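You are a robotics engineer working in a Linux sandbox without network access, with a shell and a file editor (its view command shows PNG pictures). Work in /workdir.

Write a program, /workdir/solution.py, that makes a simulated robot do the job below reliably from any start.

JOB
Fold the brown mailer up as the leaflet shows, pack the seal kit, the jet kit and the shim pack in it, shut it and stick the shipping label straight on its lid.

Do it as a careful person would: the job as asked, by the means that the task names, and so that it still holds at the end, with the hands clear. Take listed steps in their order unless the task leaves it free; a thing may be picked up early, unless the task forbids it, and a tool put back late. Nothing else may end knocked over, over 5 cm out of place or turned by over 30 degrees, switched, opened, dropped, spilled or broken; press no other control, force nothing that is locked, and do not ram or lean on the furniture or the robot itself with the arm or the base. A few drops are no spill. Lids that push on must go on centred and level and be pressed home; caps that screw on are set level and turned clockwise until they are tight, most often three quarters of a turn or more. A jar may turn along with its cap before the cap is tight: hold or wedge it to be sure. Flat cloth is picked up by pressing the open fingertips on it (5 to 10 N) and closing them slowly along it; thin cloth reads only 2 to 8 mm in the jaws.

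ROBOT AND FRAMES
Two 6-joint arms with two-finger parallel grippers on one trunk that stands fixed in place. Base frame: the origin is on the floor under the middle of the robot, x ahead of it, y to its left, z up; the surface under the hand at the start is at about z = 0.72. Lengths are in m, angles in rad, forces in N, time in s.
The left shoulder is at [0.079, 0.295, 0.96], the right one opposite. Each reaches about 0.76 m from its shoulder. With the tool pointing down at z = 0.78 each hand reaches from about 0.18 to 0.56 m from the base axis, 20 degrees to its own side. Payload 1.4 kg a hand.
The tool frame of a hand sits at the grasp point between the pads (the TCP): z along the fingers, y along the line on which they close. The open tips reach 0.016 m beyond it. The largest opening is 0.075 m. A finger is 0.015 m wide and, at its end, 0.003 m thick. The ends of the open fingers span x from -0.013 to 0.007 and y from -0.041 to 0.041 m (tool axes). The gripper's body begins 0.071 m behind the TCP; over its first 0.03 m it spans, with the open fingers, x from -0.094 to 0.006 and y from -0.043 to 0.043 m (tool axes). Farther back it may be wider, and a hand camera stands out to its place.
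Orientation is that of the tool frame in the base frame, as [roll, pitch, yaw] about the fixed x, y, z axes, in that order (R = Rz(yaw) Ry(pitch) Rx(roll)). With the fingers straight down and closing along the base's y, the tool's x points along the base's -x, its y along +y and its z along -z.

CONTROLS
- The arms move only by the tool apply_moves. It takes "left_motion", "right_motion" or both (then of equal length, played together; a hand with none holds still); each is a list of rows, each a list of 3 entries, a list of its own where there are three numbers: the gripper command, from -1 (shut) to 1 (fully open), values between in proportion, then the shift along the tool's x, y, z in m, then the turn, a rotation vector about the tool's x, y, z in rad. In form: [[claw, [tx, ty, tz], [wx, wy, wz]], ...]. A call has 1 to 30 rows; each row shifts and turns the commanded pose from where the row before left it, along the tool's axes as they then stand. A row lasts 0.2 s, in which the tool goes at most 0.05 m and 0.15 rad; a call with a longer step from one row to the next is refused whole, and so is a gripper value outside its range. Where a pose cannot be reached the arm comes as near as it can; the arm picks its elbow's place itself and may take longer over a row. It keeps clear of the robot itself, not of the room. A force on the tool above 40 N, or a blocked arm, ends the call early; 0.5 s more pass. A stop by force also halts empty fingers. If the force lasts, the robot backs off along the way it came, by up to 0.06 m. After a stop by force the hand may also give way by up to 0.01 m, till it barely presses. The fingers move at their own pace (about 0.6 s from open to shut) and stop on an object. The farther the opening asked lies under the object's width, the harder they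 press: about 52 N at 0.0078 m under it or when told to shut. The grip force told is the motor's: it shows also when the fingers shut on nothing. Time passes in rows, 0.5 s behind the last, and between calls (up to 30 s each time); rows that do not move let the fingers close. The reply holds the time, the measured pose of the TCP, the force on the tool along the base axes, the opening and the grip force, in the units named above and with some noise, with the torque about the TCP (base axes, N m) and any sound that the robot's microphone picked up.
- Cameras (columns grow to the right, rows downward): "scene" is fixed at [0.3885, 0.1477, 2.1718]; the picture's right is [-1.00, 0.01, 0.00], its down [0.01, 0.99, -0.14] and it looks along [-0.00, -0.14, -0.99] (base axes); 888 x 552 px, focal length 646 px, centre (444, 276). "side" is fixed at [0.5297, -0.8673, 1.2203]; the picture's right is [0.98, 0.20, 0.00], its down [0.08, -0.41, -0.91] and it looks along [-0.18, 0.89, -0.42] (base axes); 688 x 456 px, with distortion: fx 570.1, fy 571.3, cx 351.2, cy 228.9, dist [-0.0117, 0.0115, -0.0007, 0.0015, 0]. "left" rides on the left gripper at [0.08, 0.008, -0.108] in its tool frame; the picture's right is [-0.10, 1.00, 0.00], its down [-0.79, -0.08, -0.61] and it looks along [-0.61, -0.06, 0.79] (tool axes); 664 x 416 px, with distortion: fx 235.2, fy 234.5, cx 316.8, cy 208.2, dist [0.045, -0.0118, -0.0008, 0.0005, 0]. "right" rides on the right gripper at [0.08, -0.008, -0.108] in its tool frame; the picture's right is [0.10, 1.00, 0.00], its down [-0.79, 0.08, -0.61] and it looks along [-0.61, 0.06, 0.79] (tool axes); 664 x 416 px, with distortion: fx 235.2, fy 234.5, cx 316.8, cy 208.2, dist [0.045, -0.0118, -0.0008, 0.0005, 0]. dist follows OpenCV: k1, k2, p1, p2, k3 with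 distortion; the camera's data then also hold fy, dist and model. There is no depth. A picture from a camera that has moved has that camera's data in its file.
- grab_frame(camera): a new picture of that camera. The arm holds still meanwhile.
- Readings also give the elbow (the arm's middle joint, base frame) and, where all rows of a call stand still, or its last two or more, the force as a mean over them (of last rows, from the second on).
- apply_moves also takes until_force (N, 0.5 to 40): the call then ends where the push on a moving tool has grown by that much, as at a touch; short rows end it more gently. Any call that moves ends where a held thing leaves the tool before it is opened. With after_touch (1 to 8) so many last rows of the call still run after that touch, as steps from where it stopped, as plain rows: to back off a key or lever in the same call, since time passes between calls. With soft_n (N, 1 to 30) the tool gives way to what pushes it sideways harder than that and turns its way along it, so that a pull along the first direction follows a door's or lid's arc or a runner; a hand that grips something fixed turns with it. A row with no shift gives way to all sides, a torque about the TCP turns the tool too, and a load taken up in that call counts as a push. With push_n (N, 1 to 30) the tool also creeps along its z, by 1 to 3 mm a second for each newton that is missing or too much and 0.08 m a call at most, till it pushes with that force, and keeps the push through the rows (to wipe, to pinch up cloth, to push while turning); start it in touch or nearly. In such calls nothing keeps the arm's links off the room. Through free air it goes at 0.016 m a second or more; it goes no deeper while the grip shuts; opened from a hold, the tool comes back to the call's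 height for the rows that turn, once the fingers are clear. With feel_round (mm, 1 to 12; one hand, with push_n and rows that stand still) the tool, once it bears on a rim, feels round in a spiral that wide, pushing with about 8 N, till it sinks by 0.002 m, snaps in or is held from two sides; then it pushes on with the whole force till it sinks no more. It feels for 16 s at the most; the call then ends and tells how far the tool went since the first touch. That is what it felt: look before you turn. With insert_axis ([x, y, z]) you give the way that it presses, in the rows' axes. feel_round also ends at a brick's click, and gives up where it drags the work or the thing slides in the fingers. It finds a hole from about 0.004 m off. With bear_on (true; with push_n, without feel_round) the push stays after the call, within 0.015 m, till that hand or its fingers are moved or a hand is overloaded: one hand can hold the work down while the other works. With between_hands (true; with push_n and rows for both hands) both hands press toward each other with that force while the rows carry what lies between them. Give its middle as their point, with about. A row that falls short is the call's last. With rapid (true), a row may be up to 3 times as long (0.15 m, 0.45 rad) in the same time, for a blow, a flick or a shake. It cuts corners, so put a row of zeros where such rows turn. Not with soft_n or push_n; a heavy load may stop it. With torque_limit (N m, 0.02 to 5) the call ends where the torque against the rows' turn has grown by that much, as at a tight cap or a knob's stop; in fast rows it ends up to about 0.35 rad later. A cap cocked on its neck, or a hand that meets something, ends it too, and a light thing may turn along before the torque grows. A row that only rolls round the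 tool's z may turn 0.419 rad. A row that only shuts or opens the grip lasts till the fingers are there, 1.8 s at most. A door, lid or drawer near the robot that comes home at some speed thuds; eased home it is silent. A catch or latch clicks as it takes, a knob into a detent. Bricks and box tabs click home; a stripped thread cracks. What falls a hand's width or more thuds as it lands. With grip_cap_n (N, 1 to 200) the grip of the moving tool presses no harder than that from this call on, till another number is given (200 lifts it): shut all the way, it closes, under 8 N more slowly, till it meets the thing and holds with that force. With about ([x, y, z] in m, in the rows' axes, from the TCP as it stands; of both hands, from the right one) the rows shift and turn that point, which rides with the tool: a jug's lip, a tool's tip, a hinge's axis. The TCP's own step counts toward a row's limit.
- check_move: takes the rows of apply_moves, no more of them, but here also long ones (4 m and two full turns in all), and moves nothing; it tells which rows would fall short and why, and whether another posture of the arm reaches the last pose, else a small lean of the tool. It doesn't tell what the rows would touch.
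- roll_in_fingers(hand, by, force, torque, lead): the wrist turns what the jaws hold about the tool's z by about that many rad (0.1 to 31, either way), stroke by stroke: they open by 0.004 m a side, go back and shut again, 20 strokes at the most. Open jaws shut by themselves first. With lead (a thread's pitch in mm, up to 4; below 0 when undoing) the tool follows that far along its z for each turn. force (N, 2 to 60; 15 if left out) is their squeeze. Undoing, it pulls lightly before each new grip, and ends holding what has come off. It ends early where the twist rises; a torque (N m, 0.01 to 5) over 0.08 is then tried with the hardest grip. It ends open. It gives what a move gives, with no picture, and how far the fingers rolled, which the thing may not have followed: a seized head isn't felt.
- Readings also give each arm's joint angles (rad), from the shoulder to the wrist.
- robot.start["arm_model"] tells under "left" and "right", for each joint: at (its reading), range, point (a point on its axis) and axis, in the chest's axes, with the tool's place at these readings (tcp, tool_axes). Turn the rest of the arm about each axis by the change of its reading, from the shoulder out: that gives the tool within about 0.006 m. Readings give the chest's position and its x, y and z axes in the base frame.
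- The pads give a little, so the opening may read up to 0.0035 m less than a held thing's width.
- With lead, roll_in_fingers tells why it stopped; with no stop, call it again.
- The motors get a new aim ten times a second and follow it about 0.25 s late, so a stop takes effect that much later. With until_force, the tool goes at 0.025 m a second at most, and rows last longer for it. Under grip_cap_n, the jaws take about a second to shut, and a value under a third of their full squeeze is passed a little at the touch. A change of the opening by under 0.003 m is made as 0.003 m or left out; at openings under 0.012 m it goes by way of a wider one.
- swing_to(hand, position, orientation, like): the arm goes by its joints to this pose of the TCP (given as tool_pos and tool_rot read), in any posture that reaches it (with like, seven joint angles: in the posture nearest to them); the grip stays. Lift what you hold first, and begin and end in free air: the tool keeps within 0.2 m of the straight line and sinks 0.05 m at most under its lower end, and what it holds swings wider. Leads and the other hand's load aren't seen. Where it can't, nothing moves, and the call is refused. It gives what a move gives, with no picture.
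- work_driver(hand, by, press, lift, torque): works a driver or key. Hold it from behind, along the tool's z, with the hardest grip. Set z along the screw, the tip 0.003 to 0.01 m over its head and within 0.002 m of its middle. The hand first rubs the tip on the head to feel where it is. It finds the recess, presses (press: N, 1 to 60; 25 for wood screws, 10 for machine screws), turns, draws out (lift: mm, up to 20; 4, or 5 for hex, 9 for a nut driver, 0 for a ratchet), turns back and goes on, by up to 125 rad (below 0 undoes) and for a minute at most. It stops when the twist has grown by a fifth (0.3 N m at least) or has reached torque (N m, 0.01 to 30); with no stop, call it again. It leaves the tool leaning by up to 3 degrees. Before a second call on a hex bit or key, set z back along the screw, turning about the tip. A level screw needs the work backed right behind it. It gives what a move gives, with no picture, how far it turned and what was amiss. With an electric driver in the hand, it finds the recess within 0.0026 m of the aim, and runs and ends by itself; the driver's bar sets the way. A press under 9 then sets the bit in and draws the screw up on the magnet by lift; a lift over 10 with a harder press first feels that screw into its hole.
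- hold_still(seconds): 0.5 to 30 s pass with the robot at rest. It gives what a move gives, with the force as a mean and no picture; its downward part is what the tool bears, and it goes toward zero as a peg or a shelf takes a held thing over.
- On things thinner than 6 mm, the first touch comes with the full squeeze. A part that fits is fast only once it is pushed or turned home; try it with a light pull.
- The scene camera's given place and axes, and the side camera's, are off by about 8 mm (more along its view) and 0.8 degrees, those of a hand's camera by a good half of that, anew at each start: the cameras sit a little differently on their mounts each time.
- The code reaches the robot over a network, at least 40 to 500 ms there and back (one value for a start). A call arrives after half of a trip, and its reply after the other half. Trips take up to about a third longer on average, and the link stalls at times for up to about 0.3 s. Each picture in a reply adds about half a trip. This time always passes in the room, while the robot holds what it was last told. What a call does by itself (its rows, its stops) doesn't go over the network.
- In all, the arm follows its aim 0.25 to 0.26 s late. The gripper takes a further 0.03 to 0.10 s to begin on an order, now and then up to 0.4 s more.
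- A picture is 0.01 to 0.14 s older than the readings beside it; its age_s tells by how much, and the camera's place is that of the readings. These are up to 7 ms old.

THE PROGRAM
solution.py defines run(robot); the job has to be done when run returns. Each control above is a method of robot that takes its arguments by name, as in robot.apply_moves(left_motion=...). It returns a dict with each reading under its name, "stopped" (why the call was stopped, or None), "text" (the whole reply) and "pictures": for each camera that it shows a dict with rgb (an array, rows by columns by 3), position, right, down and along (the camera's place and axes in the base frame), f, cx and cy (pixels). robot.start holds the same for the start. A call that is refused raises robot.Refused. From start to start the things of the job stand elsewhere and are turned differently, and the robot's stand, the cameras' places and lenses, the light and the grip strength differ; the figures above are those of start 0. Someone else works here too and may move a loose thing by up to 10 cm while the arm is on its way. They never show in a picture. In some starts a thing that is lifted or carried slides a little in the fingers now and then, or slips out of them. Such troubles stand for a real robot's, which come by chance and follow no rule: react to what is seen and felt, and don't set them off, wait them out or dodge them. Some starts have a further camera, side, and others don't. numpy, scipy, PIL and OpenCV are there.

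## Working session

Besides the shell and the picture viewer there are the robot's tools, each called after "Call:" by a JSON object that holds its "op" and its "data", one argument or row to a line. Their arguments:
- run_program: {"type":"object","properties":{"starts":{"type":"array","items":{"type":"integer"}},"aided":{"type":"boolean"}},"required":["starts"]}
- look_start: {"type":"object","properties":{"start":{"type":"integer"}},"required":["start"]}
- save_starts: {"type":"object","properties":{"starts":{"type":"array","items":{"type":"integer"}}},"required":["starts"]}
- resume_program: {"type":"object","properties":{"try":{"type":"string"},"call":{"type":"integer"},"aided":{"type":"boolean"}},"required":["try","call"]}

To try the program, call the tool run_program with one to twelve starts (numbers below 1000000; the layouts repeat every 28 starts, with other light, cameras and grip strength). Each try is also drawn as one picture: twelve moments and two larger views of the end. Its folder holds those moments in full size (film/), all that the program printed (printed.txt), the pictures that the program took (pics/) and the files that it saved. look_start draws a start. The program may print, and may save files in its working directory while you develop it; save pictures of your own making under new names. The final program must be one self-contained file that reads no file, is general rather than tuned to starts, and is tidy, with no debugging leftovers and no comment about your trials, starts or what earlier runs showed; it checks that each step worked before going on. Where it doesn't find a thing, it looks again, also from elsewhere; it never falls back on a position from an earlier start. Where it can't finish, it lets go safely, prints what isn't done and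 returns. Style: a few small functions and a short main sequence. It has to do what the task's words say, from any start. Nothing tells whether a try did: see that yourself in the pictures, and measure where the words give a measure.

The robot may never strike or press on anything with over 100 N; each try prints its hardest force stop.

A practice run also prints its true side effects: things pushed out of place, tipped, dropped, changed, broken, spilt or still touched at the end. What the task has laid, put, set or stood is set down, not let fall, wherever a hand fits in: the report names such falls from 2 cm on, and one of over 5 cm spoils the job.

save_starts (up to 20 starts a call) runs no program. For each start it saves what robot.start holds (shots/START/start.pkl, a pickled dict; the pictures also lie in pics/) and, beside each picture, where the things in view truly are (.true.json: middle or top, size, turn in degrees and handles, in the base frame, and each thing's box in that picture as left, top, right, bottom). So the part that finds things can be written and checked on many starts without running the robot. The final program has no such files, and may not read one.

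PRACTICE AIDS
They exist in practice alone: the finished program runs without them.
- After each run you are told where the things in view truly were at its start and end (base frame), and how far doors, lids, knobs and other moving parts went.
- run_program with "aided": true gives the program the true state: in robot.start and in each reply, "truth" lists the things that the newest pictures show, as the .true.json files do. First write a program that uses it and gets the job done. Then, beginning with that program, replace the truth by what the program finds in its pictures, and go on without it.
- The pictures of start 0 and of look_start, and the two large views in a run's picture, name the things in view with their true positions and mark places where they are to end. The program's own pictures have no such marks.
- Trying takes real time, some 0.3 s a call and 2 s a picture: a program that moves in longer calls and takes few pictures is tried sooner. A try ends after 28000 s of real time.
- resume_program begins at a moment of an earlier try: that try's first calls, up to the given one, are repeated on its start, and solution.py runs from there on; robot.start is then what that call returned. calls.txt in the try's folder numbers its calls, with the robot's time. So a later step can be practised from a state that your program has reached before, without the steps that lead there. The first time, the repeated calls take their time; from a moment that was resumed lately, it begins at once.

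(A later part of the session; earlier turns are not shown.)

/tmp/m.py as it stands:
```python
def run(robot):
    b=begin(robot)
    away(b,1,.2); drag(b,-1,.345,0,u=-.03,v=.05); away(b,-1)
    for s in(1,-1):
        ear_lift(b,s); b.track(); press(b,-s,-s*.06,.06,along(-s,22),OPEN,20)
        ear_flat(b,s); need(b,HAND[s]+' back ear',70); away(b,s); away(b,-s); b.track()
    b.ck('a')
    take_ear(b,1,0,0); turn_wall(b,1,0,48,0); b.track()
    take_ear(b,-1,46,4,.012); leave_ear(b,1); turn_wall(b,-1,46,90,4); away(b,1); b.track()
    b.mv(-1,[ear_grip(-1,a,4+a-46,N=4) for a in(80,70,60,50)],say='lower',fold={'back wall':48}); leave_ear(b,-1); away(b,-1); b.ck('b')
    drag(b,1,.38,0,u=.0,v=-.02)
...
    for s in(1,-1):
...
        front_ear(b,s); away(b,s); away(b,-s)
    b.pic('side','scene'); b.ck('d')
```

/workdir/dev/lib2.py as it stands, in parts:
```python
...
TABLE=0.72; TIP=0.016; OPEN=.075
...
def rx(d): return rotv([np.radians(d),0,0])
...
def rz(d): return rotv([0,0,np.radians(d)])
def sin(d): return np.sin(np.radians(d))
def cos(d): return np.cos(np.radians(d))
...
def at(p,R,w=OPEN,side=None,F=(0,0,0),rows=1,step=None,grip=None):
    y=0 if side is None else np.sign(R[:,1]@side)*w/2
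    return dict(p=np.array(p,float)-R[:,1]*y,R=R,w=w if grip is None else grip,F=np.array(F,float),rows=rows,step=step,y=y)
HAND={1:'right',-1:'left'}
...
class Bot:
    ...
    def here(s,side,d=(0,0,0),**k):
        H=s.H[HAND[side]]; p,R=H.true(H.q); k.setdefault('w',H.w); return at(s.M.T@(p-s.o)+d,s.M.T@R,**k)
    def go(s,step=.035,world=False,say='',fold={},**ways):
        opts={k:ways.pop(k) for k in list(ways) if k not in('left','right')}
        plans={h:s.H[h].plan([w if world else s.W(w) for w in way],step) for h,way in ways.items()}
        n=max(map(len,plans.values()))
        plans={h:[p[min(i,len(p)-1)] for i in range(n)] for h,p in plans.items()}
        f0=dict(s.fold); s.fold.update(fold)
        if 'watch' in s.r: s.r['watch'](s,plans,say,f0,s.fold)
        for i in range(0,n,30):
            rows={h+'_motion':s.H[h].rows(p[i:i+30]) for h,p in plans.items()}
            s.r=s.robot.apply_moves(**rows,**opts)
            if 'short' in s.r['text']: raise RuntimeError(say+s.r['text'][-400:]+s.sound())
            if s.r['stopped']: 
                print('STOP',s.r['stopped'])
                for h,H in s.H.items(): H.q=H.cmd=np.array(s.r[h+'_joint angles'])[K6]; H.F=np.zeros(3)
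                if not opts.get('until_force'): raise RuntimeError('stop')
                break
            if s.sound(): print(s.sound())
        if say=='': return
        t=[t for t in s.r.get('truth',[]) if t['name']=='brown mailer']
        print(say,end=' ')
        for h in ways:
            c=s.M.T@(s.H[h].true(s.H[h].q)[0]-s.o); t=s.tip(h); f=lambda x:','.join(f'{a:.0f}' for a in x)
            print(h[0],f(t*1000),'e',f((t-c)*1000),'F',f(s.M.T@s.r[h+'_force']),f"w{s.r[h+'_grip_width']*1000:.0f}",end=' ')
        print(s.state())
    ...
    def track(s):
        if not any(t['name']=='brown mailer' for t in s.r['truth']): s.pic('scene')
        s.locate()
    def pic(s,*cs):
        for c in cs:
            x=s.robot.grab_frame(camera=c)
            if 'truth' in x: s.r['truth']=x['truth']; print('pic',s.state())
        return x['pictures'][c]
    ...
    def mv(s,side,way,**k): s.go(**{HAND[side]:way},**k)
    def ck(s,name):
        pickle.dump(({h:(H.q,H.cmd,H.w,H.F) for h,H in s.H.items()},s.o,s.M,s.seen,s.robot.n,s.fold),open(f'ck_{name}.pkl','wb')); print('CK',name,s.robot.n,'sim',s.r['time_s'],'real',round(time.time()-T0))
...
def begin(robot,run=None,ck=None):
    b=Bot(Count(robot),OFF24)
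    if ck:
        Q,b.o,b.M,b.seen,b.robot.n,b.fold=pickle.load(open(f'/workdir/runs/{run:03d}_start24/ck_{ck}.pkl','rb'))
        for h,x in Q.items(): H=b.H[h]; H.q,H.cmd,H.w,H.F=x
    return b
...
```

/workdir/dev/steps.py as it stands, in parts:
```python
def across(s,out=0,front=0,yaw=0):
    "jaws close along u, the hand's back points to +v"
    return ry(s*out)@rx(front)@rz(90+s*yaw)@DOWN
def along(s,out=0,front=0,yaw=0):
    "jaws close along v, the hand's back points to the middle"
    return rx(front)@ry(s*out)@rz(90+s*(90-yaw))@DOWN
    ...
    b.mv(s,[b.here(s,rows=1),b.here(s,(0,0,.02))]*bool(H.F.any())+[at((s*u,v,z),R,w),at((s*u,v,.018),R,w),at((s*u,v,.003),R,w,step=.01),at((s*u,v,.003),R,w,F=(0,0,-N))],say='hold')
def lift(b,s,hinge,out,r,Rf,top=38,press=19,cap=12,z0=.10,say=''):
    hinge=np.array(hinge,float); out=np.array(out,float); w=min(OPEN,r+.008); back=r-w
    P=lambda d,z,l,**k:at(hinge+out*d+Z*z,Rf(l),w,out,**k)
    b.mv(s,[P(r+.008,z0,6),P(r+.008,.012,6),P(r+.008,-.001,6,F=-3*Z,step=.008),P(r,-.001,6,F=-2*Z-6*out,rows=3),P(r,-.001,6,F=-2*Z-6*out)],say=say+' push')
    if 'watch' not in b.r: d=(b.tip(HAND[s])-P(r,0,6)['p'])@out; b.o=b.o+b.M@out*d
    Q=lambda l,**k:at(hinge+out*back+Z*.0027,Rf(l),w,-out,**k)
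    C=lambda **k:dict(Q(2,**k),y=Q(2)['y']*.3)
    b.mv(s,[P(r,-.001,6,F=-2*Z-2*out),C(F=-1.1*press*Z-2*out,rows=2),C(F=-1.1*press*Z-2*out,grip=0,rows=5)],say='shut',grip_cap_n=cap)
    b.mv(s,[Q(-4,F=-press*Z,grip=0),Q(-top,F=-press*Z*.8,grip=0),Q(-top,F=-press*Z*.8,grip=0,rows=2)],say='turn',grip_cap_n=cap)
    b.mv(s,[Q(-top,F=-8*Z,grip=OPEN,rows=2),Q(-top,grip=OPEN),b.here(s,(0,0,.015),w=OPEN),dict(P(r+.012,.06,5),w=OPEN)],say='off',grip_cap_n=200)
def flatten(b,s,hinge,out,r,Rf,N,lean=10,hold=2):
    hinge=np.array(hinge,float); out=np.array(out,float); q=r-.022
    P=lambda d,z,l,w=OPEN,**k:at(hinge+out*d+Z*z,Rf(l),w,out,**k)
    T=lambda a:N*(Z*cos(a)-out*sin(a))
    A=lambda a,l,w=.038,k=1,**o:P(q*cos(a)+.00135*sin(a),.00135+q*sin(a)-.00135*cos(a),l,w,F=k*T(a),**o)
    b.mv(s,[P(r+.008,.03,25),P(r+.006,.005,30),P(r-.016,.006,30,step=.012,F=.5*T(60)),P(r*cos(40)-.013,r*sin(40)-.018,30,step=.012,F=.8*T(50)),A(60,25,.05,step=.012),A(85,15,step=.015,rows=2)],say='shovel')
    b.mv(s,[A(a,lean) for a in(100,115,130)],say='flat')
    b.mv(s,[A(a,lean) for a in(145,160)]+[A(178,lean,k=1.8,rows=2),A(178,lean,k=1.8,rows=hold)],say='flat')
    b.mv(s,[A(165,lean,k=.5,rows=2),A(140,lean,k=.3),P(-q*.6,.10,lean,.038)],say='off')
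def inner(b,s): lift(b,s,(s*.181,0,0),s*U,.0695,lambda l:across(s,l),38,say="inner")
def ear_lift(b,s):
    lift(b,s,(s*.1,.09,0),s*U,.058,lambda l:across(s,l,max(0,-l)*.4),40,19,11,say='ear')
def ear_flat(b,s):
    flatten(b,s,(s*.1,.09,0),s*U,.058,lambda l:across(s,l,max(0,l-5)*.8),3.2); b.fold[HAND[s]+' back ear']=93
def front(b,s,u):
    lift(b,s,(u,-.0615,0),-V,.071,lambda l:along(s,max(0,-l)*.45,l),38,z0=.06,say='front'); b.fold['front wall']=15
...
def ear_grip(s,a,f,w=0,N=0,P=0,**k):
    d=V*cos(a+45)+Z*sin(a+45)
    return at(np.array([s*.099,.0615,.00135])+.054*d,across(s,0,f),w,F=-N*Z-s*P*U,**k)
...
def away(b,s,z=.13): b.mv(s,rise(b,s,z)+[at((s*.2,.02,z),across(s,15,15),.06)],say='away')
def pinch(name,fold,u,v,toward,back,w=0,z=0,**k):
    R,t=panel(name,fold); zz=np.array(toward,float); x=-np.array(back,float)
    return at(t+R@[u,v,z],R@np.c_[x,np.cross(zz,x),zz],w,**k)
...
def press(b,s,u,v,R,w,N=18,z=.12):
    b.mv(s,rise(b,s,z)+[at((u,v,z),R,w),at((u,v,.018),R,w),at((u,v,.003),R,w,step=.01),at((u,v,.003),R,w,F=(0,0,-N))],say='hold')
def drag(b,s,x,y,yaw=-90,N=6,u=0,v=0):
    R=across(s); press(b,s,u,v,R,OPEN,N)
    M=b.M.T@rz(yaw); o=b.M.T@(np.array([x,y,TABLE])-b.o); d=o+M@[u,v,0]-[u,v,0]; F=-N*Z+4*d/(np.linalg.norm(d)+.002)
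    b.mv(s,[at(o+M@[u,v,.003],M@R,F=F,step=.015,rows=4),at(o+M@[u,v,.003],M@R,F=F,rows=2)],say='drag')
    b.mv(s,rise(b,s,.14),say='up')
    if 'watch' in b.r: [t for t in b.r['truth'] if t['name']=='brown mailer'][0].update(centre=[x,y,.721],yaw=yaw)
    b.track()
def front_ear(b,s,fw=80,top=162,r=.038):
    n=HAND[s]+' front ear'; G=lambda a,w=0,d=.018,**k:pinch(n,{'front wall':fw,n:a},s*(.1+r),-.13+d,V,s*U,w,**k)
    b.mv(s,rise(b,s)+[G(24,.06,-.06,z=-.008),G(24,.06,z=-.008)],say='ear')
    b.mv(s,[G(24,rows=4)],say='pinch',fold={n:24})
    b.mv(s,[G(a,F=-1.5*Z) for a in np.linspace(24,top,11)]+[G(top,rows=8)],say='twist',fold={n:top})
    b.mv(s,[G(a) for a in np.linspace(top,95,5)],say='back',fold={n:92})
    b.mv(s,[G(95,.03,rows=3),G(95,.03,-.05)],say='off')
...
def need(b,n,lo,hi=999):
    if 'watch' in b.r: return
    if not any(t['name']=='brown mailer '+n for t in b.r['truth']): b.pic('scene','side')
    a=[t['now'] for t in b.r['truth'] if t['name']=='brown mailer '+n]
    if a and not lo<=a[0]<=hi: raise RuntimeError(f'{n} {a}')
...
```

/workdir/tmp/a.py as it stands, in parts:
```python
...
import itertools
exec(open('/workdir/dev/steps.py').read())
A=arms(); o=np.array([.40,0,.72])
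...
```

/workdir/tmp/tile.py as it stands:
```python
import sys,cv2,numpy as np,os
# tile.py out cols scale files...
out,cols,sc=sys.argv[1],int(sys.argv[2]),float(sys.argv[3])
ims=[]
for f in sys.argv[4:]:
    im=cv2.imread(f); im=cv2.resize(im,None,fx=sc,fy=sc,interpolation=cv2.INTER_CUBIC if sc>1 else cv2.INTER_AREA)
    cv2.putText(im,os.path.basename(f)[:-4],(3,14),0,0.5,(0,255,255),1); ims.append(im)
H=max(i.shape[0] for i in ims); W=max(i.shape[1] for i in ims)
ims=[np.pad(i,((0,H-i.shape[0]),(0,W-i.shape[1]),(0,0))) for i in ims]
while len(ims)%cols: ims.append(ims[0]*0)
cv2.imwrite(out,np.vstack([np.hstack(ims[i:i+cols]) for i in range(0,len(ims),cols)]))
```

Call:
{"op": "run_program", "data": {
  "starts": [24],
  "aided": true
}}

```text
start 24: the program crashed; ended at 42 s after 14 calls; force stops 0; side effects: post box is still touched; post box back is still touched; picture: runs/044_start24/film.png
truly, at the start (base frame, m): brown mailer middle [0.377, -0.019, 0.721], turned -99.0 degrees; seal kit middle [0.435, 0.419, 0.74], turned -98.0 degrees; brown mailer inside top [0.381, -0.02, 0.723], turned -99.0 degrees; jet kit middle [0.593, 0.397, 0.74], turned -98.0 degrees; shim pack middle [0.514, 0.408, 0.74], turned -98.0 degrees; shipping label middle [0.529, -0.328, 0.795], turned -68.0 degrees; label feeder middle [0.564, -0.314, 0.757], turned -68.0 degrees; brown mailer right inner wall middle [0.344, -0.233, 0.721], turned to 0.0 degrees (shut 90.0, open 0.0); brown mailer right wall top middle [0.35, -0.195, 0.721], turned to 0.0 degrees (shut 90.0, open 0.0); brown mailer right outer wall middle [0.356, -0.157, 0.721], turned to 0.0 degrees (shut 90.0, open 0.0); brown mailer right back ear middle [0.452, -0.16, 0.721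], turned to 0.0 degrees (shut 90.0, open 0.0); brown mailer right lid wing middle [0.55, -0.166, 0.721], turned to 0.0 degrees (shut 90.0, open 0.0); brown mailer right front ear middle [0.263, -0.131, 0.721], turned to -0.0 degrees (shut 90.0, open 0.0); parts order board middle [0.512, 0.398, 0.734], turned 172.0 degrees; brown mailer left inner wall middle [0.41, 0.194, 0.721], turned to 0.0 degrees (shut 90.0, open 0.0)
truly, at the end (base frame, m): brown mailer middle [0.355, 0.035, 0.722], turned -94.0 degrees; seal kit middle [0.435, 0.419, 0.74], turned -98.0 degrees; brown mailer inside top [0.359, 0.034, 0.723], turned -94.0 degrees; jet kit middle [0.593, 0.397, 0.74], turned -98.0 degrees; shim pack middle [0.514, 0.408, 0.74], turned -98.0 degrees; shipping label middle [0.529, -0.328, 0.795], turned -68.0 degrees; brown mailer left back ear middle [0.46, 0.155, 0.722], turned to 0.0 degrees (shut 90.0, open 0.0); brown mailer back wall middle [0.452, 0.028, 0.721], turned to -0.0 degrees (shut 90.0, open 0.0); brown mailer left outer wall middle [0.365, 0.173, 0.722], turned to 0.0 degrees (shut 90.0, open 0.0); brown mailer left wall top middle [0.368, 0.212, 0.722], turned to 0.0 degrees (shut 90.0, open 0.0); brown mailer right back ear middle [0.442, -0.099, 0.722], turned to 0.0 degrees (shut 90.0, open 0.0); brown mailer left lid wing middle [0.556, 0.14, 0.722], turned to 0.1 degrees (shut 90.0, open 0.0); brown mailer lid middle [0.547, 0.021, 0.722], turned to 0.0 degrees (shut 90.0, open 0.0); brown mailer left inner wall middle [0.37, 0.25, 0.722], turned to 0.0 degrees (shut 90.0, open 0.0); brown mailer right outer wall middle [0.346, -0.104, 0.722], turned to 0.0 degrees (shut 90.0, open 0.0); brown mailer right lid wing middle [0.539, -0.097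, 0.722], turned to 0.0 degrees (shut 90.0, open 0.0)
truly, parts that move: brown mailer right inner wall turns from 90 (shut) to 0 (open) degrees: 0 at the start, 0 to 0 on the way, 0 at the end; brown mailer right wall top turns from 90 (shut) to 0 (open) degrees: 0 at the start, 0 to 0 on the way, 0 at the end; brown mailer right outer wall turns from 90 (shut) to 0 (open) degrees: 0 at the start, 0 to 0 on the way, 0 at the end; brown mailer right back ear turns from 90 (shut) to 0 (open) degrees: 0 at the start, 0 to 0.3 on the way, 0 at the end; brown mailer right lid wing turns from 90 (shut) to 0 (open) degrees: 0 at the start, 0 to 0 on the way, 0 at the end; brown mailer right front ear turns from 90 (shut) to 0 (open) degrees: -0 at the start, -0 to -0 on the way, -0 at the end; brown mailer left inner wall turns from 90 (shut) to 0 (open) degrees: 0 at the start, 0 to 0 on the way, 0 at the end; brown mailer back wall turns from 90 (shut) to 0 (open) degrees: -0 at the start, -0 to -0 on the way, -0 at the end
away r 202,21,199 e 2,1,-1 F 1,6,1 w60 M0,0,1/0/0
hold l -30,50,1 e 0,0,-2 F -3,-3,7 w75 M0,0,1/0/0
drag l -52,6,2 e -1,-4,-1 F 2,4,6 w75 M-10,-23,1/2/0
up l -52,10,135 e -1,-0,-5 F -2,-5,-2 w75 M-10,-23,1/2/0
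away l -200,19,129 e 0,-1,-1 F -0,3,1 w60 M0,0,1/0/0
ear push r 92,96,9 e -33,6,6 F 1,-1,1 w66 M-25,-1,2/3/0
shut r 131,94,-3 e 6,4,-5 F 3,2,18 w0 M2,-2,2/3/0
turn r 128,93,1 e 10,3,-23 F 5,1,8 w0 M2,-2,2/3/0
off r 137,89,60 e -0,-1,-3 F -2,3,-2 w75 M-8,-6,2/3/0
hold l -64,57,0 e -4,-3,-3 F 0,-2,18 w75 M0,0,2/0/0
shovel r 68,93,52 e -19,3,10 F 4,-7,0 w38 M0,0,2/0/0
flat r 46,90,33 e -13,-0,-0 F 3,-3,0 w38 M0,0,2/0/0
flat r 49,84,3 e 4,-6,-5 F 1,-2,4 w38 M0,0,1/0/0
off r 60,86,99 e 0,-4,-4 F -2,3,-1 w38 M0,0,2/0/0
Traceback (most recent call last):
  File "solution.py", line 273, in run
    ear_flat(b,s); need(b,HAND[s]+' back ear',70); away(b,s); away(b,-s); b.track()
                   ~~~~^^^^^^^^^^^^^^^^^^^^^^^^^^
  File "solution.py", line 260, in need
    if a and not lo<=a[0]<=hi: raise RuntimeError(f'{n} {a}')
                               ^^^^^^^^^^^^^^^^^^^^^^^^^^^^^^
RuntimeError: right back ear [0.0]
```

```bash
cd /workdir && python3 - <<'E'
p='/workdir/dev/steps.py'; t=open(p).read()
i=t.index("def lift("); j=t.index("def flatten")
t=t[:i]+'''def lift(b,s,hinge,out,r,Rf,top=38,press=19,cap=12,z0=.10,say='',push=.012):
    hinge=np.array(hinge,float); out=np.array(out,float); w=min(OPEN,r+.012); back=r-w-push
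    P=lambda d,z,l,**k:at(hinge+out*d+Z*z,Rf(l),w,out,**k)
    Q=lambda l,**k:at(hinge+out*back+Z*.0027,Rf(l),w,-out,**k)
    C=lambda **k:dict(Q(2,**k),y=Q(2)['y']*.3)
    b.mv(s,[P(r+.008,z0,7),P(r+.008,.012,7),P(r+.008,-.001,7,F=-3*Z,step=.008),P(r-push,-.001,7,F=-3*Z-2*out,step=.007),P(r-push,-.001,7,F=-3*Z-2*out)],say=say+' push')
    b.mv(s,[C(F=-press*Z-2*out,rows=3),C(F=-press*Z-2*out,grip=w-.005,rows=3)],say='shut',grip_cap_n=cap)
    b.mv(s,[Q(-4,F=-press*Z,grip=w-.008),Q(-10,F=-press*Z,grip=0),Q(-top,F=-press*Z,grip=0),Q(-top,F=-press*Z,grip=0,rows=2)],say='turn',grip_cap_n=cap)
    held='watch' in b.r or b.r[HAND[s]+'_grip_width']>r-.012
    b.mv(s,[Q(-top,F=-8*Z,grip=OPEN,rows=2),Q(-top,grip=OPEN),b.here(s,(0,0,.015),w=OPEN),dict(P(r+.006,.06,5),w=OPEN)],say='off',grip_cap_n=200)
    b.track()
    return held
'''+t[j:]
t=t.replace("40,19,11,say='ear'","40,19,10,say='ear'").replace("def ear_lift(b,s):\n    lift","def ear_lift(b,s):\n    return lift")
open(p,'w').write(t)
E
sed -i 's/ear_lift(b,s); b.track(); press/ear_lift(b,s) or ear_lift(b,s); press/' /tmp/m.py; dev/mk < /tmp/m.py | tail -1
```

```text
mock time 193 calls 67
```

Call:
{"op": "run_program", "data": {
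  "starts": [24],
  "aided": true
}}

```text
start 24: the program crashed; ended at 57 s after 19 calls; force stops 0; side effects: none; picture: runs/045_start24/film.png
truly, at the start (base frame, m): brown mailer middle [0.377, -0.019, 0.721], turned -99.0 degrees; seal kit middle [0.435, 0.419, 0.74], turned -98.0 degrees; brown mailer inside top [0.381, -0.02, 0.723], turned -99.0 degrees; jet kit middle [0.593, 0.397, 0.74], turned -98.0 degrees; shim pack middle [0.514, 0.408, 0.74], turned -98.0 degrees; shipping label middle [0.529, -0.328, 0.795], turned -68.0 degrees; label feeder middle [0.564, -0.314, 0.757], turned -68.0 degrees; brown mailer right inner wall middle [0.344, -0.233, 0.721], turned to 0.0 degrees (shut 90.0, open 0.0); brown mailer right wall top middle [0.35, -0.195, 0.721], turned to 0.0 degrees (shut 90.0, open 0.0); brown mailer right outer wall middle [0.356, -0.157, 0.721], turned to 0.0 degrees (shut 90.0, open 0.0); brown mailer right back ear middle [0.452, -0.16, 0.721], turned to 0.0 degrees (shut 90.0, open 0.0); brown mailer right lid wing middle [0.55, -0.166, 0.721], turned to 0.0 degrees (shut 90.0, open 0.0); brown mailer right front ear middle [0.263, -0.131, 0.721], turned to -0.0 degrees (shut 90.0, open 0.0); parts order board middle [0.512, 0.398, 0.734], turned 172.0 degrees; brown mailer left inner wall middle [0.41, 0.194, 0.721], turned to 0.0 degrees (shut 90.0, open 0.0)
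truly, at the end (base frame, m): brown mailer middle [0.351, 0.004, 0.722], turned -96.0 degrees; seal kit middle [0.435, 0.419, 0.74], turned -98.0 degrees; brown mailer inside top [0.355, 0.004, 0.723], turned -96.0 degrees; jet kit middle [0.593, 0.397, 0.74], turned -98.0 degrees; shim pack middle [0.514, 0.408, 0.74], turned -98.0 degrees; shipping label middle [0.529, -0.328, 0.795], turned -68.0 degrees; brown mailer left back ear middle [0.459, 0.12, 0.728], turned to 14.1 degrees (shut 90.0, open 0.0); brown mailer left outer wall middle [0.365, 0.142, 0.722], turned to 0.0 degrees (shut 90.0, open 0.0); brown mailer left lid wing middle [0.555, 0.102, 0.722], turned to 0.0 degrees (shut 90.0, open 0.0); brown mailer back wall middle [0.448, -0.006, 0.722], turned to -0.0 degrees (shut 90.0, open 0.0); brown mailer left wall top middle [0.369, 0.181, 0.722], turned to -0.0 degrees (shut 90.0, open 0.0); brown mailer left inner wall middle [0.373, 0.219, 0.722], turned to -0.0 degrees (shut 90.0, open 0.0); brown mailer right wall top middle [0.333, -0.173, 0.722], turned to 0.0 degrees (shut 90.0, open 0.0); brown mailer right inner wall middle [0.329, -0.211, 0.722], turned to 0.0 degrees (shut 90.0, open 0.0); brown mailer right outer wall middle [0.337, -0.134, 0.722], turned to -0.0 degrees (shut 90.0, open 0.0); brown mailer lid middle [0.542, -0.016, 0.722], turned to 0.0 degrees (shut 90.0, open 0.0)
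truly, parts that move: brown mailer right inner wall turns from 90 (shut) to 0 (open) degrees: 0 at the start, 0 to 0 on the way, 0 at the end; brown mailer right wall top turns from 90 (shut) to 0 (open) degrees: 0 at the start, 0 to 0 on the way, 0 at the end; brown mailer right outer wall turns from 90 (shut) to 0 (open) degrees: 0 at the start, 0 to 0.1 on the way, -0 at the end; brown mailer right back ear turns from 90 (shut) to 0 (open) degrees: 0 at the start, 0 to 172 on the way, 92.7 at the end; brown mailer right lid wing turns from 90 (shut) to 0 (open) degrees: 0 at the start, 0 to 0.1 on the way, 0.1 at the end; brown mailer right front ear turns from 90 (shut) to 0 (open) degrees: -0 at the start, -0 to -0 on the way, 0 at the end; brown mailer left inner wall turns from 90 (shut) to 0 (open) degrees: 0 at the start, 0 to 0 on the way, -0 at the end; brown mailer back wall turns from 90 (shut) to 0 (open) degrees: -0 at the start, -0 to -0 on the way, -0 at the end
away r 201,20,200 e 1,0,-0 F 1,5,1 w60 M0,0,1/0/0
hold l -31,51,1 e -1,1,-2 F 0,3,6 w75 M0,0,1/0/0
drag l -52,4,2 e -0,-6,-1 F 2,7,5 w75 M-9,-23,1/2/0
up l -52,8,135 e -1,-2,-5 F -2,-3,-2 w75 M-9,-24,1/2/0
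away l -200,20,128 e 0,-0,-2 F 0,2,-0 w60 M0,0,1/0/0
ear push r 108,89,2 e -4,-1,-1 F -0,3,2 w70 M-17,-3,2/1/0
shut r 110,88,-5 e -1,-2,-6 F 2,0,16 w69 M-17,-3,2/1/0
turn r 102,88,17 e -1,-2,-8 F 6,-4,18 w52 M-23,-4,2/1/0 rbe=41
off r 129,88,61 e -0,-2,-2 F 1,-4,0 w75 M-23,-4,2/2/0 rbe=14
hold l -63,56,1 e -3,-4,-2 F 1,-4,20 w75 M0,0,2/0/0
shovel r 74,91,48 e -12,1,6 F 4,-6,1 w39 M0,0,2/0/0 rbe=106
flat r 51,91,34 e -8,1,1 F 3,-2,2 w39 M0,0,2/0/0 rbe=138
flat r 45,88,8 e 0,-2,1 F 1,-1,5 w38 M0,0,1/0/0 rbe=172
off r 59,87,100 e -1,-3,-3 F -4,5,-1 w39 M0,0,2/0/0 rbe=93
away r 199,19,129 e -1,-1,-1 F -2,4,1 w61 M0,0,2/0/0
away l -199,19,129 e 1,-1,-1 F 1,-0,-1 w60 M0,0,2/0/0
ear push l -111,89,2 e 0,-1,-1 F -2,-1,2 w70 M9,-1,2/-1/0
shut l -112,89,-3 e -1,-1,-5 F -3,-0,17 w68 M9,-1,2/-1/0
STOP stopped in row 10 (left hand): the held thing left the tool; the commanded pose is now the measured one
Traceback (most recent call last):
  File "solution.py", line 274, in run
    ear_lift(b,s) or ear_lift(b,s); press(b,-s,-s*.06,.06,along(-s,22),OPEN,20)
    ~~~~~~~~^^^^^
  File "solution.py", line 201, in ear_lift
    return lift(b,s,(s*.1,.09,0),s*U,.058,lambda l:across(s,l,max(0,-l)*.4),40,19,10,say='ear')
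  File "solution.py", line 185, in lift
    b.mv(s,[Q(-4,F=-press*Z,grip=w-.008),Q(-10,F=-press*Z,grip=0),Q(-top,F=-press*Z,grip=0),Q(-top,F=-press*Z,grip=0,rows=2)],say='turn',grip_cap_n=cap)
    ~~~~^^^^^^^^^^^^^^^^^^^^^^^^^^^^^^^^^^^^^^^^^^^^^^^^^^^^^^^^^^^^^^^^^^^^^^^^^^^^^^^^^^^^^^^^^^^^^^^^^^^^^^^^^^^^^^^^^^^^^^^^^^^^^^^^^^^^^^^^^^^^^^^^
  File "solution.py", line 133, in mv
    def mv(s,side,way,**k): s.go(**{HAND[side]:way},**k)
                            ~~~~^^^^^^^^^^^^^^^^^^^^^^^^
  File "solution.py", line 99, in go
    if not opts.get('until_force'): raise RuntimeError('stop')
                                    ^^^^^^^^^^^^^^^^^^^^^^^^^^
RuntimeError: stop
```

```bash
cd /workdir && python3 - <<'E'
p='/workdir/dev/lib2.py'; t=open(p).read()
t=t.replace("""                if not opts.get('until_force'): raise RuntimeError('stop')
""","""                s.done=(i+int(s.r['stopped'].split('row ')[1].split()[0].strip(':,')))/n
                if not opts.get('until_force') and 'left the tool' not in s.r['stopped']: raise RuntimeError('stop')
""").replace("        for i in range(0,n,30):\n","        s.done=1\n        for i in range(0,n,30):\n").replace("print('STOP',s.r['stopped'])","print('STOP',n,s.r['stopped'][:70])")
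open(p,'w').write(t)
p='/workdir/dev/steps.py'; t=open(p).read()
t=t.replace("b.r[HAND[s]+'_grip_width']>r-.012","b.r[HAND[s]+'_grip_width']>r-.02 or .62<b.done<1")
open(p,'w').write(t)
E
dev/mk < /tmp/m.py | tail -1
```

```text
mock time 193 calls 67
```

Call:
{"op": "run_program", "data": {
  "starts": [24],
  "aided": true
}}

```text
start 24: the program crashed; ended at 125 s after 44 calls; force stops 0; side effects: none; picture: runs/046_start24/film.png
truly, at the start (base frame, m): brown mailer middle [0.377, -0.019, 0.721], turned -99.0 degrees; seal kit middle [0.435, 0.419, 0.74], turned -98.0 degrees; brown mailer inside top [0.381, -0.02, 0.723], turned -99.0 degrees; jet kit middle [0.593, 0.397, 0.74], turned -98.0 degrees; shim pack middle [0.514, 0.408, 0.74], turned -98.0 degrees; shipping label middle [0.529, -0.328, 0.795], turned -68.0 degrees; label feeder middle [0.564, -0.314, 0.757], turned -68.0 degrees; brown mailer right inner wall middle [0.344, -0.233, 0.721], turned to 0.0 degrees (shut 90.0, open 0.0); brown mailer right wall top middle [0.35, -0.195, 0.721], turned to 0.0 degrees (shut 90.0, open 0.0); brown mailer right outer wall middle [0.356, -0.157, 0.721], turned to 0.0 degrees (shut 90.0, open 0.0); brown mailer right back ear middle [0.452, -0.16, 0.721], turned to 0.0 degrees (shut 90.0, open 0.0); brown mailer right lid wing middle [0.55, -0.166, 0.721], turned to 0.0 degrees (shut 90.0, open 0.0); brown mailer right front ear middle [0.263, -0.131, 0.721], turned to -0.0 degrees (shut 90.0, open 0.0); parts order board middle [0.512, 0.398, 0.734], turned 172.0 degrees; brown mailer left inner wall middle [0.41, 0.194, 0.721], turned to 0.0 degrees (shut 90.0, open 0.0)
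truly, at the end (base frame, m): brown mailer middle [0.386, 0.001, 0.722], turned -96.0 degrees; seal kit middle [0.435, 0.419, 0.74], turned -98.0 degrees; brown mailer inside top [0.39, 0.001, 0.723], turned -96.0 degrees; jet kit middle [0.593, 0.397, 0.74], turned -98.0 degrees; shim pack middle [0.514, 0.408, 0.74], turned -98.0 degrees; shipping label middle [0.529, -0.328, 0.795], turned -68.0 degrees; brown mailer right front ear middle [0.278, -0.116, 0.729], turned to 0.0 degrees (shut 90.0, open 0.0); brown mailer front wall middle [0.291, 0.011, 0.73], turned to 13.1 degrees (shut 90.0, open 0.0); brown mailer left inner wall middle [0.409, 0.216, 0.722], turned to 0.0 degrees (shut 90.0, open 0.0); brown mailer left wall top middle [0.405, 0.178, 0.722], turned to 0.0 degrees (shut 90.0, open 0.0); brown mailer left outer wall middle [0.401, 0.14, 0.722], turned to 0.1 degrees (shut 90.0, open 0.0); brown mailer left back ear middle [0.467, 0.093, 0.764], turned to 90.8 degrees (shut 90.0, open 0.0); brown mailer right outer wall middle [0.372, -0.137, 0.722], turned to 0.3 degrees (shut 90.0, open 0.0); brown mailer left front ear middle [0.305, 0.138, 0.729], turned to 0.1 degrees (shut 90.0, open 0.0); brown mailer right wall top middle [0.367, -0.176, 0.722], turned to -0.0 degrees (shut 90.0, open 0.0); brown mailer left lid wing middle [0.562, 0.102, 0.804], turned to 0.1 degrees (shut 90.0, open 0.0)
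truly, parts that move: brown mailer right inner wall turns from 90 (shut) to 0 (open) degrees: 0 at the start, 0 to 0 on the way, 0 at the end; brown mailer right wall top turns from 90 (shut) to 0 (open) degrees: 0 at the start, 0 to 0 on the way, -0 at the end; brown mailer right outer wall turns from 90 (shut) to 0 (open) degrees: 0 at the start, 0 to 0.3 on the way, 0.3 at the end; brown mailer right back ear turns from 90 (shut) to 0 (open) degrees: 0 at the start, 0 to 172 on the way, 89.4 at the end; brown mailer right lid wing turns from 90 (shut) to 0 (open) degrees: 0 at the start, 0 to 0.2 on the way, 0.2 at the end; brown mailer right front ear turns from 90 (shut) to 0 (open) degrees: -0 at the start, -0 to -0 on the way, 0 at the end; brown mailer left inner wall turns from 90 (shut) to 0 (open) degrees: 0 at the start, 0 to 0 on the way, 0 at the end; brown mailer back wall turns from 90 (shut) to 0 (open) degrees: -0 at the start, -0.1 to 92.2 on the way, 38.8 at the end
F 1,4,0 w60 M0,0,1/0/0
away r 198,19,129 e -2,-1,-1 F -1,4,-0 w60 M0,0,2/0/0
CK a 27 sim 77.7 real 166
pinch r 98,100,43 e -1,0,3 F 0,-1,2 w2 M-6,-1,2/1/0 rbe=90
raise r 97,56,61 e -2,-3,6 F 1,-2,11 w2 M-6,-1,2/1/0 B=47
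pinch l -101,61,57 e -2,0,2 F 0,1,0 w2 M-1,-0,1/0/0 lbe=90
leave r 115,27,104 e -1,-0,-1 F -3,2,-2 w30 M-1,-0,2/0/0
raise l -98,23,42 e 1,-0,3 F -1,-1,11 w2 M-0,3,2/-1/0 B=92
away r 199,19,131 e -1,-1,1 F 0,-3,-0 w60 M-0,3,2/-1/0
lower l -99,61,57 e -0,5,2 F -2,-6,3 w2 M1,2,2/-1/0 B=50
leave l -110,29,105 e -1,2,-0 F 2,4,-0 w30 M1,3,2/-1/0 B=41
away l -199,21,129 e 1,1,-1 F -0,5,-0 w60 M1,3,2/-1/0
CK b 36 sim 98.5 real 205
hold r 1,-21,1 e 1,-1,-2 F -1,2,6 w75 M1,3,1/-1/0
drag r 10,14,0 e 1,8,-3 F 2,-3,5 w75 M5,22,1/-1/0
up r 10,4,136 e 2,-2,-4 F 1,-0,-2 w75 M5,22,2/-1/0
front push r 31,-90,4 e 1,-7,0 F 5,-4,4 w75 M-0,9,2/1/0
shut r 31,-91,-1 e 1,-9,-3 F 1,-5,18 w74 M-0,9,2/1/0
turn r 34,-73,14 e 4,2,-12 F 2,-3,14 w44 M-0,10,2/1/0 F=13 B=39
off r 31,-103,62 e 1,-1,-1 F -3,2,-1 w75 M-0,10,2/1/0
Traceback (most recent call last):
  File "solution.py", line 283, in run
    front(b,1,.03); need(b,'front wall',70); b.ck('c')
    ~~~~~^^^^^^^^^
  File "solution.py", line 208, in front
    b.mv(s,[at((u+s*.04,-.14,.07),along(s,30,15,15))]); press(b,-s,-s*.02,.028,along(-s,30,-10),.044)
    ~~~~^^^^^^^^^^^^^^^^^^^^^^^^^^^^^^^^^^^^^^^^^^^^^^
  File "solution.py", line 135, in mv
    def mv(s,side,way,**k): s.go(**{HAND[side]:way},**k)
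                            ~~~~^^^^^^^^^^^^^^^^^^^^^^^^
  File "solution.py", line 96, in go
    if 'short' in s.r['text']: raise RuntimeError(say+s.r['text'][-400:]+s.sound())
                               ^^^^^^^^^^^^^^^^^^^^^^^^^^^^^^^^^^^^^^^^^^^^^^^^^^^^
RuntimeError: int angles: [0.979, 0.134, 0.0, 2.498, -0.017, 1.503, -0.386]
right_elbow: [0.0909, -0.254, 1.222]
right hand out of reach, approached as far as the arm can: row 5 (row 5: the arm would meet the robot's body; short by 0.01 m and 0.087 rad)
right joints allow a turn about the tool's z of: [0.349, 0.0]
chest position: [0.0, 0.0, 0.9601]
chest axes: [[1.0, 0.0, 0.0], [0.0, 1.0, 0.0], [0.0, 0.0, 1.0]]right hand out of reach, approached as far as the arm can: row 5 (row 5: the arm would meet the robot's body; short by 0.01 m and 0.087 rad)
```

```bash
cd /workdir && python3 - <<'E'
p='/workdir/dev/steps.py'; t=open(p).read()
i=t.index("def drag("); j=t.index("def front_ear")
t=t[:i]+'''def drag(b,x,y,yaw=-90,N=5,u=.15,v=-.01):
    M=b.M.T@rz(yaw); o=b.M.T@(np.array([x,y,TABLE])-b.o); ways={}
    for s,h in HAND.items():
        p=np.array([s*u,v,.003]); q=o+M@p; R=across(s,10,10); F=-N*Z+3.5*(q-p)/(np.linalg.norm(q-p)+.002)
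        ways[h]=[[at(p+.1*Z,R,0),at(p+.015*Z,R,0),at(p,R,0,step=.01),at(p,R,0,F=-N*Z)],[at(q,M@R,0,F=F,rows=10),at(q,M@R,0,F=F,rows=2),at(q,M@R,0,rows=2),at(q+.11*Z,M@R,0)]]
    for i in(0,1): b.go(**{h:w[i] for h,w in ways.items()},say='drag')
    if 'watch' in b.r: [t for t in b.r['truth'] if t['name']=='brown mailer'][0].update(centre=[x,y,.721],yaw=yaw)
    b.track()
'''+t[j:]
t=t.replace("say='front'); b.fold","say='front') or lift(b,s,(u,-.0615,0),-V,.069,lambda l:along(s,max(0,-l)*.45,l),38,z0=.06,say='front'); b.fold")
open(p,'w').write(t)
E
dev/mk <<'E'
def run(robot):
    b=begin(robot,46,'b')
    drag(b,.41,0); away(b,-1)
    front(b,1,.03); need(b,'front wall',70); b.ck('c')
    for s in(1,-1):
        away(b,s); b.track(); press(b,-s,-s*.151,-.01,across(-s,0,10),.04,12)
        front_ear(b,s); away(b,s); away(b,-s)
    b.pic('side','scene'); b.ck('d')
E
```

```text
drag r/18 fing:rlw=-1@9
mock time 96 calls 31
```

Call:
{"op": "resume_program", "data": {
  "try": "046_start24",
  "call": 36,
  "aided": true
}}

```text
start 24: the program crashed; ended at 147 s after 16 calls; force stops 1, the hardest at 53 N; side effects: post box is still touched; post box front is still touched; picture: runs/047_start24/film.png
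truly, at the start (base frame, m): brown mailer middle [0.377, -0.019, 0.721], turned -99.0 degrees; seal kit middle [0.435, 0.419, 0.74], turned -98.0 degrees; brown mailer inside top [0.381, -0.02, 0.723], turned -99.0 degrees; jet kit middle [0.593, 0.397, 0.74], turned -98.0 degrees; shim pack middle [0.514, 0.408, 0.74], turned -98.0 degrees; shipping label middle [0.529, -0.328, 0.795], turned -68.0 degrees; label feeder middle [0.564, -0.314, 0.757], turned -68.0 degrees; brown mailer right inner wall middle [0.344, -0.233, 0.721], turned to 0.0 degrees (shut 90.0, open 0.0); brown mailer right wall top middle [0.35, -0.195, 0.721], turned to 0.0 degrees (shut 90.0, open 0.0); brown mailer right outer wall middle [0.356, -0.157, 0.721], turned to 0.0 degrees (shut 90.0, open 0.0); brown mailer right back ear middle [0.452, -0.16, 0.721], turned to 0.0 degrees (shut 90.0, open 0.0); brown mailer right lid wing middle [0.55, -0.166, 0.721], turned to 0.0 degrees (shut 90.0, open 0.0); brown mailer right front ear middle [0.263, -0.131, 0.721], turned to -0.0 degrees (shut 90.0, open 0.0); parts order board middle [0.512, 0.398, 0.734], turned 172.0 degrees; brown mailer left inner wall middle [0.41, 0.194, 0.721], turned to 0.0 degrees (shut 90.0, open 0.0)
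truly, at the end (base frame, m): brown mailer middle [0.448, 0.002, 0.721], turned -86.0 degrees; seal kit middle [0.435, 0.419, 0.74], turned -98.0 degrees; brown mailer inside top [0.452, 0.002, 0.723], turned -86.0 degrees; jet kit middle [0.593, 0.397, 0.74], turned -98.0 degrees; shim pack middle [0.514, 0.408, 0.74], turned -98.0 degrees; shipping label middle [0.529, -0.328, 0.795], turned -68.0 degrees; brown mailer front wall middle [0.379, -0.003, 0.756], turned to 77.2 degrees (shut 90.0, open 0.0); brown mailer back wall middle [0.538, 0.008, 0.743], turned to 37.2 degrees (shut 90.0, open 0.0); brown mailer left back ear middle [0.513, 0.106, 0.764], turned to 90.8 degrees (shut 90.0, open 0.0); brown mailer right front ear middle [0.388, -0.13, 0.755], turned to -0.0 degrees (shut 90.0, open 0.0); brown mailer left outer wall middle [0.439, 0.14, 0.722], turned to 0.1 degrees (shut 90.0, open 0.0); brown mailer right outer wall middle [0.457, -0.137, 0.722], turned to 0.0 degrees (shut 90.0, open 0.0); brown mailer right back ear middle [0.527, -0.094, 0.764], turned to 89.4 degrees (shut 90.0, open 0.0); brown mailer left front ear middle [0.371, 0.124, 0.755], turned to 0.0 degrees (shut 90.0, open 0.0); brown mailer lid middle [0.614, 0.013, 0.8], turned to -0.5 degrees (shut 90.0, open 0.0); brown mailer left wall top middle [0.436, 0.179, 0.722], turned to 0.6 degrees (shut 90.0, open 0.0)
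truly, parts that move: brown mailer right inner wall turns from 90 (shut) to 0 (open) degrees: 0 at the start, 0 to 0 on the way, 0 at the end; brown mailer right wall top turns from 90 (shut) to 0 (open) degrees: 0 at the start, 0 to 0.1 on the way, 0.1 at the end; brown mailer right outer wall turns from 90 (shut) to 0 (open) degrees: 0 at the start, 0 to 1.7 on the way, 0 at the end; brown mailer right back ear turns from 90 (shut) to 0 (open) degrees: 0 at the start, 0 to 172 on the way, 89.4 at the end; brown mailer right lid wing turns from 90 (shut) to 0 (open) degrees: 0 at the start, 0 to 0.2 on the way, 0.2 at the end; brown mailer right front ear turns from 90 (shut) to 0 (open) degrees: -0 at the start, -0 to -0 on the way, -0 at the end; brown mailer left inner wall turns from 90 (shut) to 0 (open) degrees: 0 at the start, 0 to 0 on the way, -0 at the end; brown mailer back wall turns from 90 (shut) to 0 (open) degrees: -0 at the start, -0.1 to 92.2 on the way, 37.2 at the end
drag r 151,-14,2 e 1,-4,-1 F -0,0,6 w0 l -151,-14,1 e -1,-4,-2 F -2,0,5 w0 M1,2,1/-1/0
drag r 154,60,109 e 1,-2,-4 F -0,-0,-2 w0 l -145,29,110 e 0,-1,-3 F -1,0,-2 w0 M4,47,2/5/0
away l -200,20,130 e -0,0,-0 F -1,-0,0 w60 M0,0,2/0/0
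front push r 31,-89,4 e 1,-6,0 F 1,-3,2 w75 M-1,10,2/1/0
shut r 30,-91,-2 e 0,-8,-3 F 2,-4,17 w74 M-1,10,2/1/0
turn r 33,-68,8 e 3,7,-18 F -0,-1,14 w25 M-1,11,2/1/0 F=13 B=38
off r 31,-103,62 e 1,-2,-1 F -2,1,-0 w75 M-1,11,2/1/0
front push r 30,-83,4 e 0,-2,0 F 1,-3,2 w75 M0,13,2/1/0
shut r 30,-85,-2 e -0,-4,-3 F 0,-4,16 w74 M0,15,2/1/0
turn r 31,-76,20 e 1,-3,-5 F -2,-0,16 w65 M0,16,1/1/0 F=55
off r 30,-100,62 e 0,-1,-2 F -2,3,-0 w74 M-1,18,1/1/0 F=24
hold l -23,29,4 e -3,1,1 F 1,1,18 w44 M0,0,2/0/0
shovel r 30,-30,67 e -4,18,13 F 4,-9,1 w39 M0,4,10/0/8 F=94 low=2 row=2
flat r 34,-21,48 e -0,-10,3 F 4,-9,9 w38 M2,12,1/3/0 F=104 row=0
STOP 18 stopped in row 5 (right hand): the force on the tool passed its limit 
Traceback (most recent call last):
  File "solution.py", line 276, in run
    front(b,1,.03); need(b,'front wall',70); b.ck('c')
    ~~~~~^^^^^^^^^
  File "solution.py", line 209, in front
    flatten(b,s,(u,-.0615,0),-V,.074,lambda l:along(s,30,l*.8,15),6.5,20,14); b.fold['front wall']=80
    ~~~~~~~^^^^^^^^^^^^^^^^^^^^^^^^^^^^^^^^^^^^^^^^^^^^^^^^^^^^^^^^^^^^^^^^^
  File "solution.py", line 199, in flatten
    b.mv(s,[A(a,lean) for a in(145,160)]+[A(178,lean,k=1.8,rows=2),A(178,lean,k=1.8,rows=hold)],say='flat')
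    ~~~~^^^^^^^^^^^^^^^^^^^^^^^^^^^^^^^^^^^^^^^^^^^^^^^^^^^^^^^^^^^^^^^^^^^^^^^^^^^^^^^^^^^^^^^^^^^^^^^^^^^
  File "solution.py", line 135, in mv
    def mv(s,side,way,**k): s.go(**{HAND[side]:way},**k)
                            ~~~~^^^^^^^^^^^^^^^^^^^^^^^^
  File "solution.py", line 101, in go
    if not opts.get('until_force') and 'left the tool' not in s.r['stopped']: raise RuntimeError('stop')
                                                                              ^^^^^^^^^^^^^^^^^^^^^^^^^^
RuntimeError: stop
```

```bash
cd /workdir && ls runs/047_start24/film && python3 tmp/tile.py tmp/a.png 2 1 runs/047_start24/film/{08,09,10,11}*.png
```

```text
00_0s.png
01_13s.png
02_29s.png
03_42s.png
04_53s.png
05_66s.png
06_81s.png
07_93s.png
08_105s.png
09_118s.png
10_132s.png
11_147s.png
```

View /workdir/tmp/a.png

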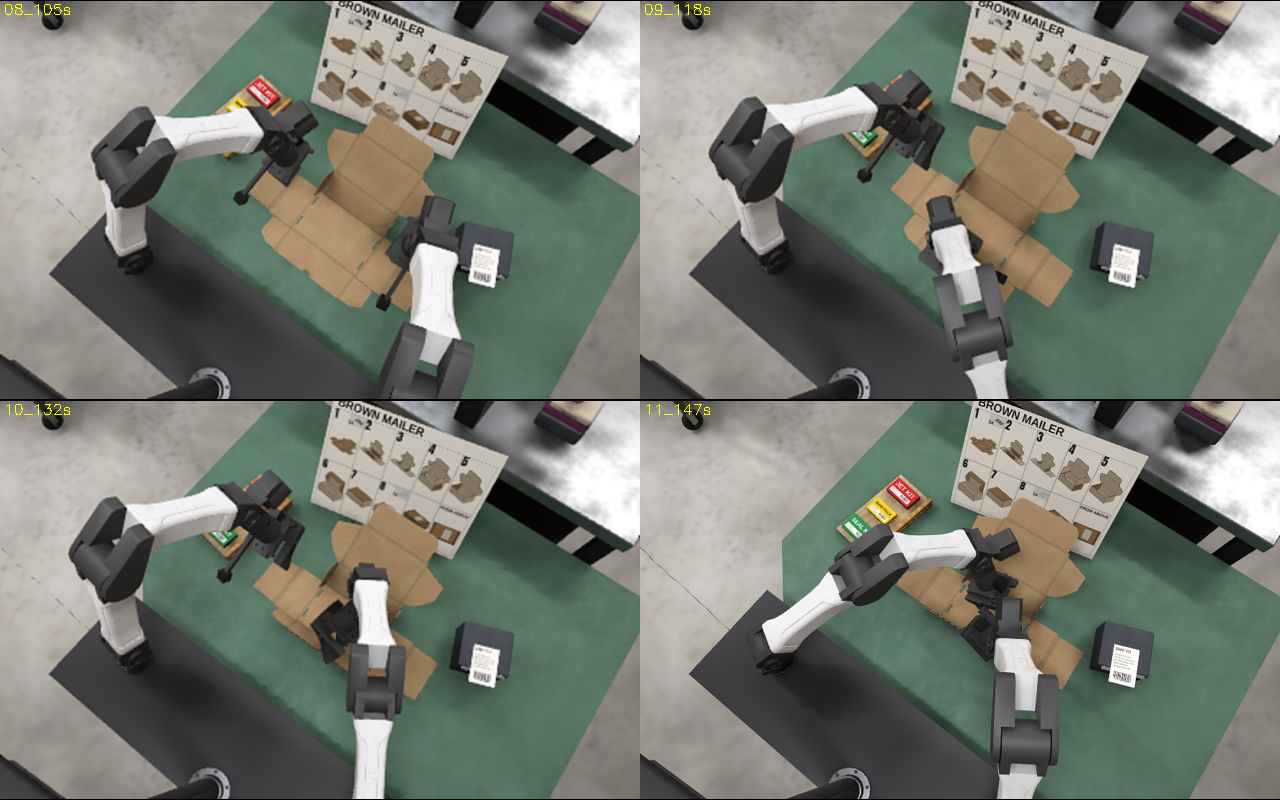

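```bash
cd /workdir
python3 - <<'E'
p='/workdir/dev/steps.py'; t=open(p).read()
i=t.index("def front(b"); j=t.index("def ear_grip")
t=t[:i]+'''def front_lift(b,s,u=.04):
    for r in(.071,.069): lift(b,s,(u,-.0615,0),-V,r,lambda l:along(s,max(0,-l)*.45,l),38,z0=.06,say='front')
    b.fold['front wall']=24
def front_fold(b,s,u=.04,r=.049,t=15):
    def G(a,w=0,da=0,dv=0,r=r,**k):
        g=pinch('front wall',{'front wall':a},s*u,-.0615-r,V*cos(t)-s*U*sin(t),-s*U*cos(t)-V*sin(t),0,**k)
        return at(g['p']+dv*V,rx(da)@g['R'],w,-V*sin(a)-Z*cos(a),**k)
    A=lambda v,z,w=.05,**k:at((s*u,v,z),G(58)['R'],w,-V,**k)
    b.mv(s,[A(-.15,.06),A(-.136,.013,step=.02),A(-.118,.011,step=.008)],say='under')
    b.mv(s,[dict(G(a,0,a-58),rows=2) for a in(30,45,58)]+[G(58,rows=2,F=-4*Z)],say='pinch',fold={'front wall':58})
    D=lambda a:-.04*(a-58)/67
    b.mv(s,[G(a,dv=D(a),F=-6*Z-2*V*(a<120)) for a in np.linspace(62,125,8)],say='turn')
    b.fold['front wall']=125; b.o=b.o+b.M@V*D(125)
    b.mv(s,[G(125,F=-7*Z),dict(G(130,.016,5,F=-8*Z),rows=2),dict(G(142,.016,17,F=-14*Z+2*V),rows=3),dict(G(142,.016,17,F=-14*Z+2*V),rows=15)],say='press',fold={'front wall':141})
    b.mv(s,[G(125,.016,5,F=-5*Z),G(105,.016,5,F=-2*Z),G(85,.016,0),G(80,.03),G(80,.03,r=.11)],say='off',fold={'front wall':80})
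'''+t[j:]
t=t.replace("F=-N*Z+3.5*(q-p)","F=-N*Z+2.5*(q-p)")
open(p,'w').write(t)
E
dev/mk <<'E'
def run(robot):
    b=begin(robot,46,'b')
    drag(b,.41,0); away(b,-1)
    front_lift(b,1); b.ck('c'); front_fold(b,1); need(b,'front wall',70); b.ck('d')
    if 'watch' in b.r: [t for t in b.r['truth'] if t['name']=='brown mailer'][0].update(centre=[.37,0,.721])
    for s in(1,-1):
        away(b,s); b.track(); press(b,-s,-s*.151,-.01,across(-s,0,10),.04,12)
        front_ear(b,s); away(b,s); away(b,-s)
    b.pic('side','scene'); b.ck('e')
E
```

```text
drag r/18 fing:rlw=-1@9
under r/11 fing:fw=4@10
under slab (21, 7, 10) of 11
pinch r/8 fing:fw=2@7
pinch slab (32, 1, 10) of 8
turn r/15 fing:fw=3@0
press r/21 fing:fw=0@6 wrist:rbe=5@6
off r/11 fing:fw=3@6
mock time 104 calls 34
```

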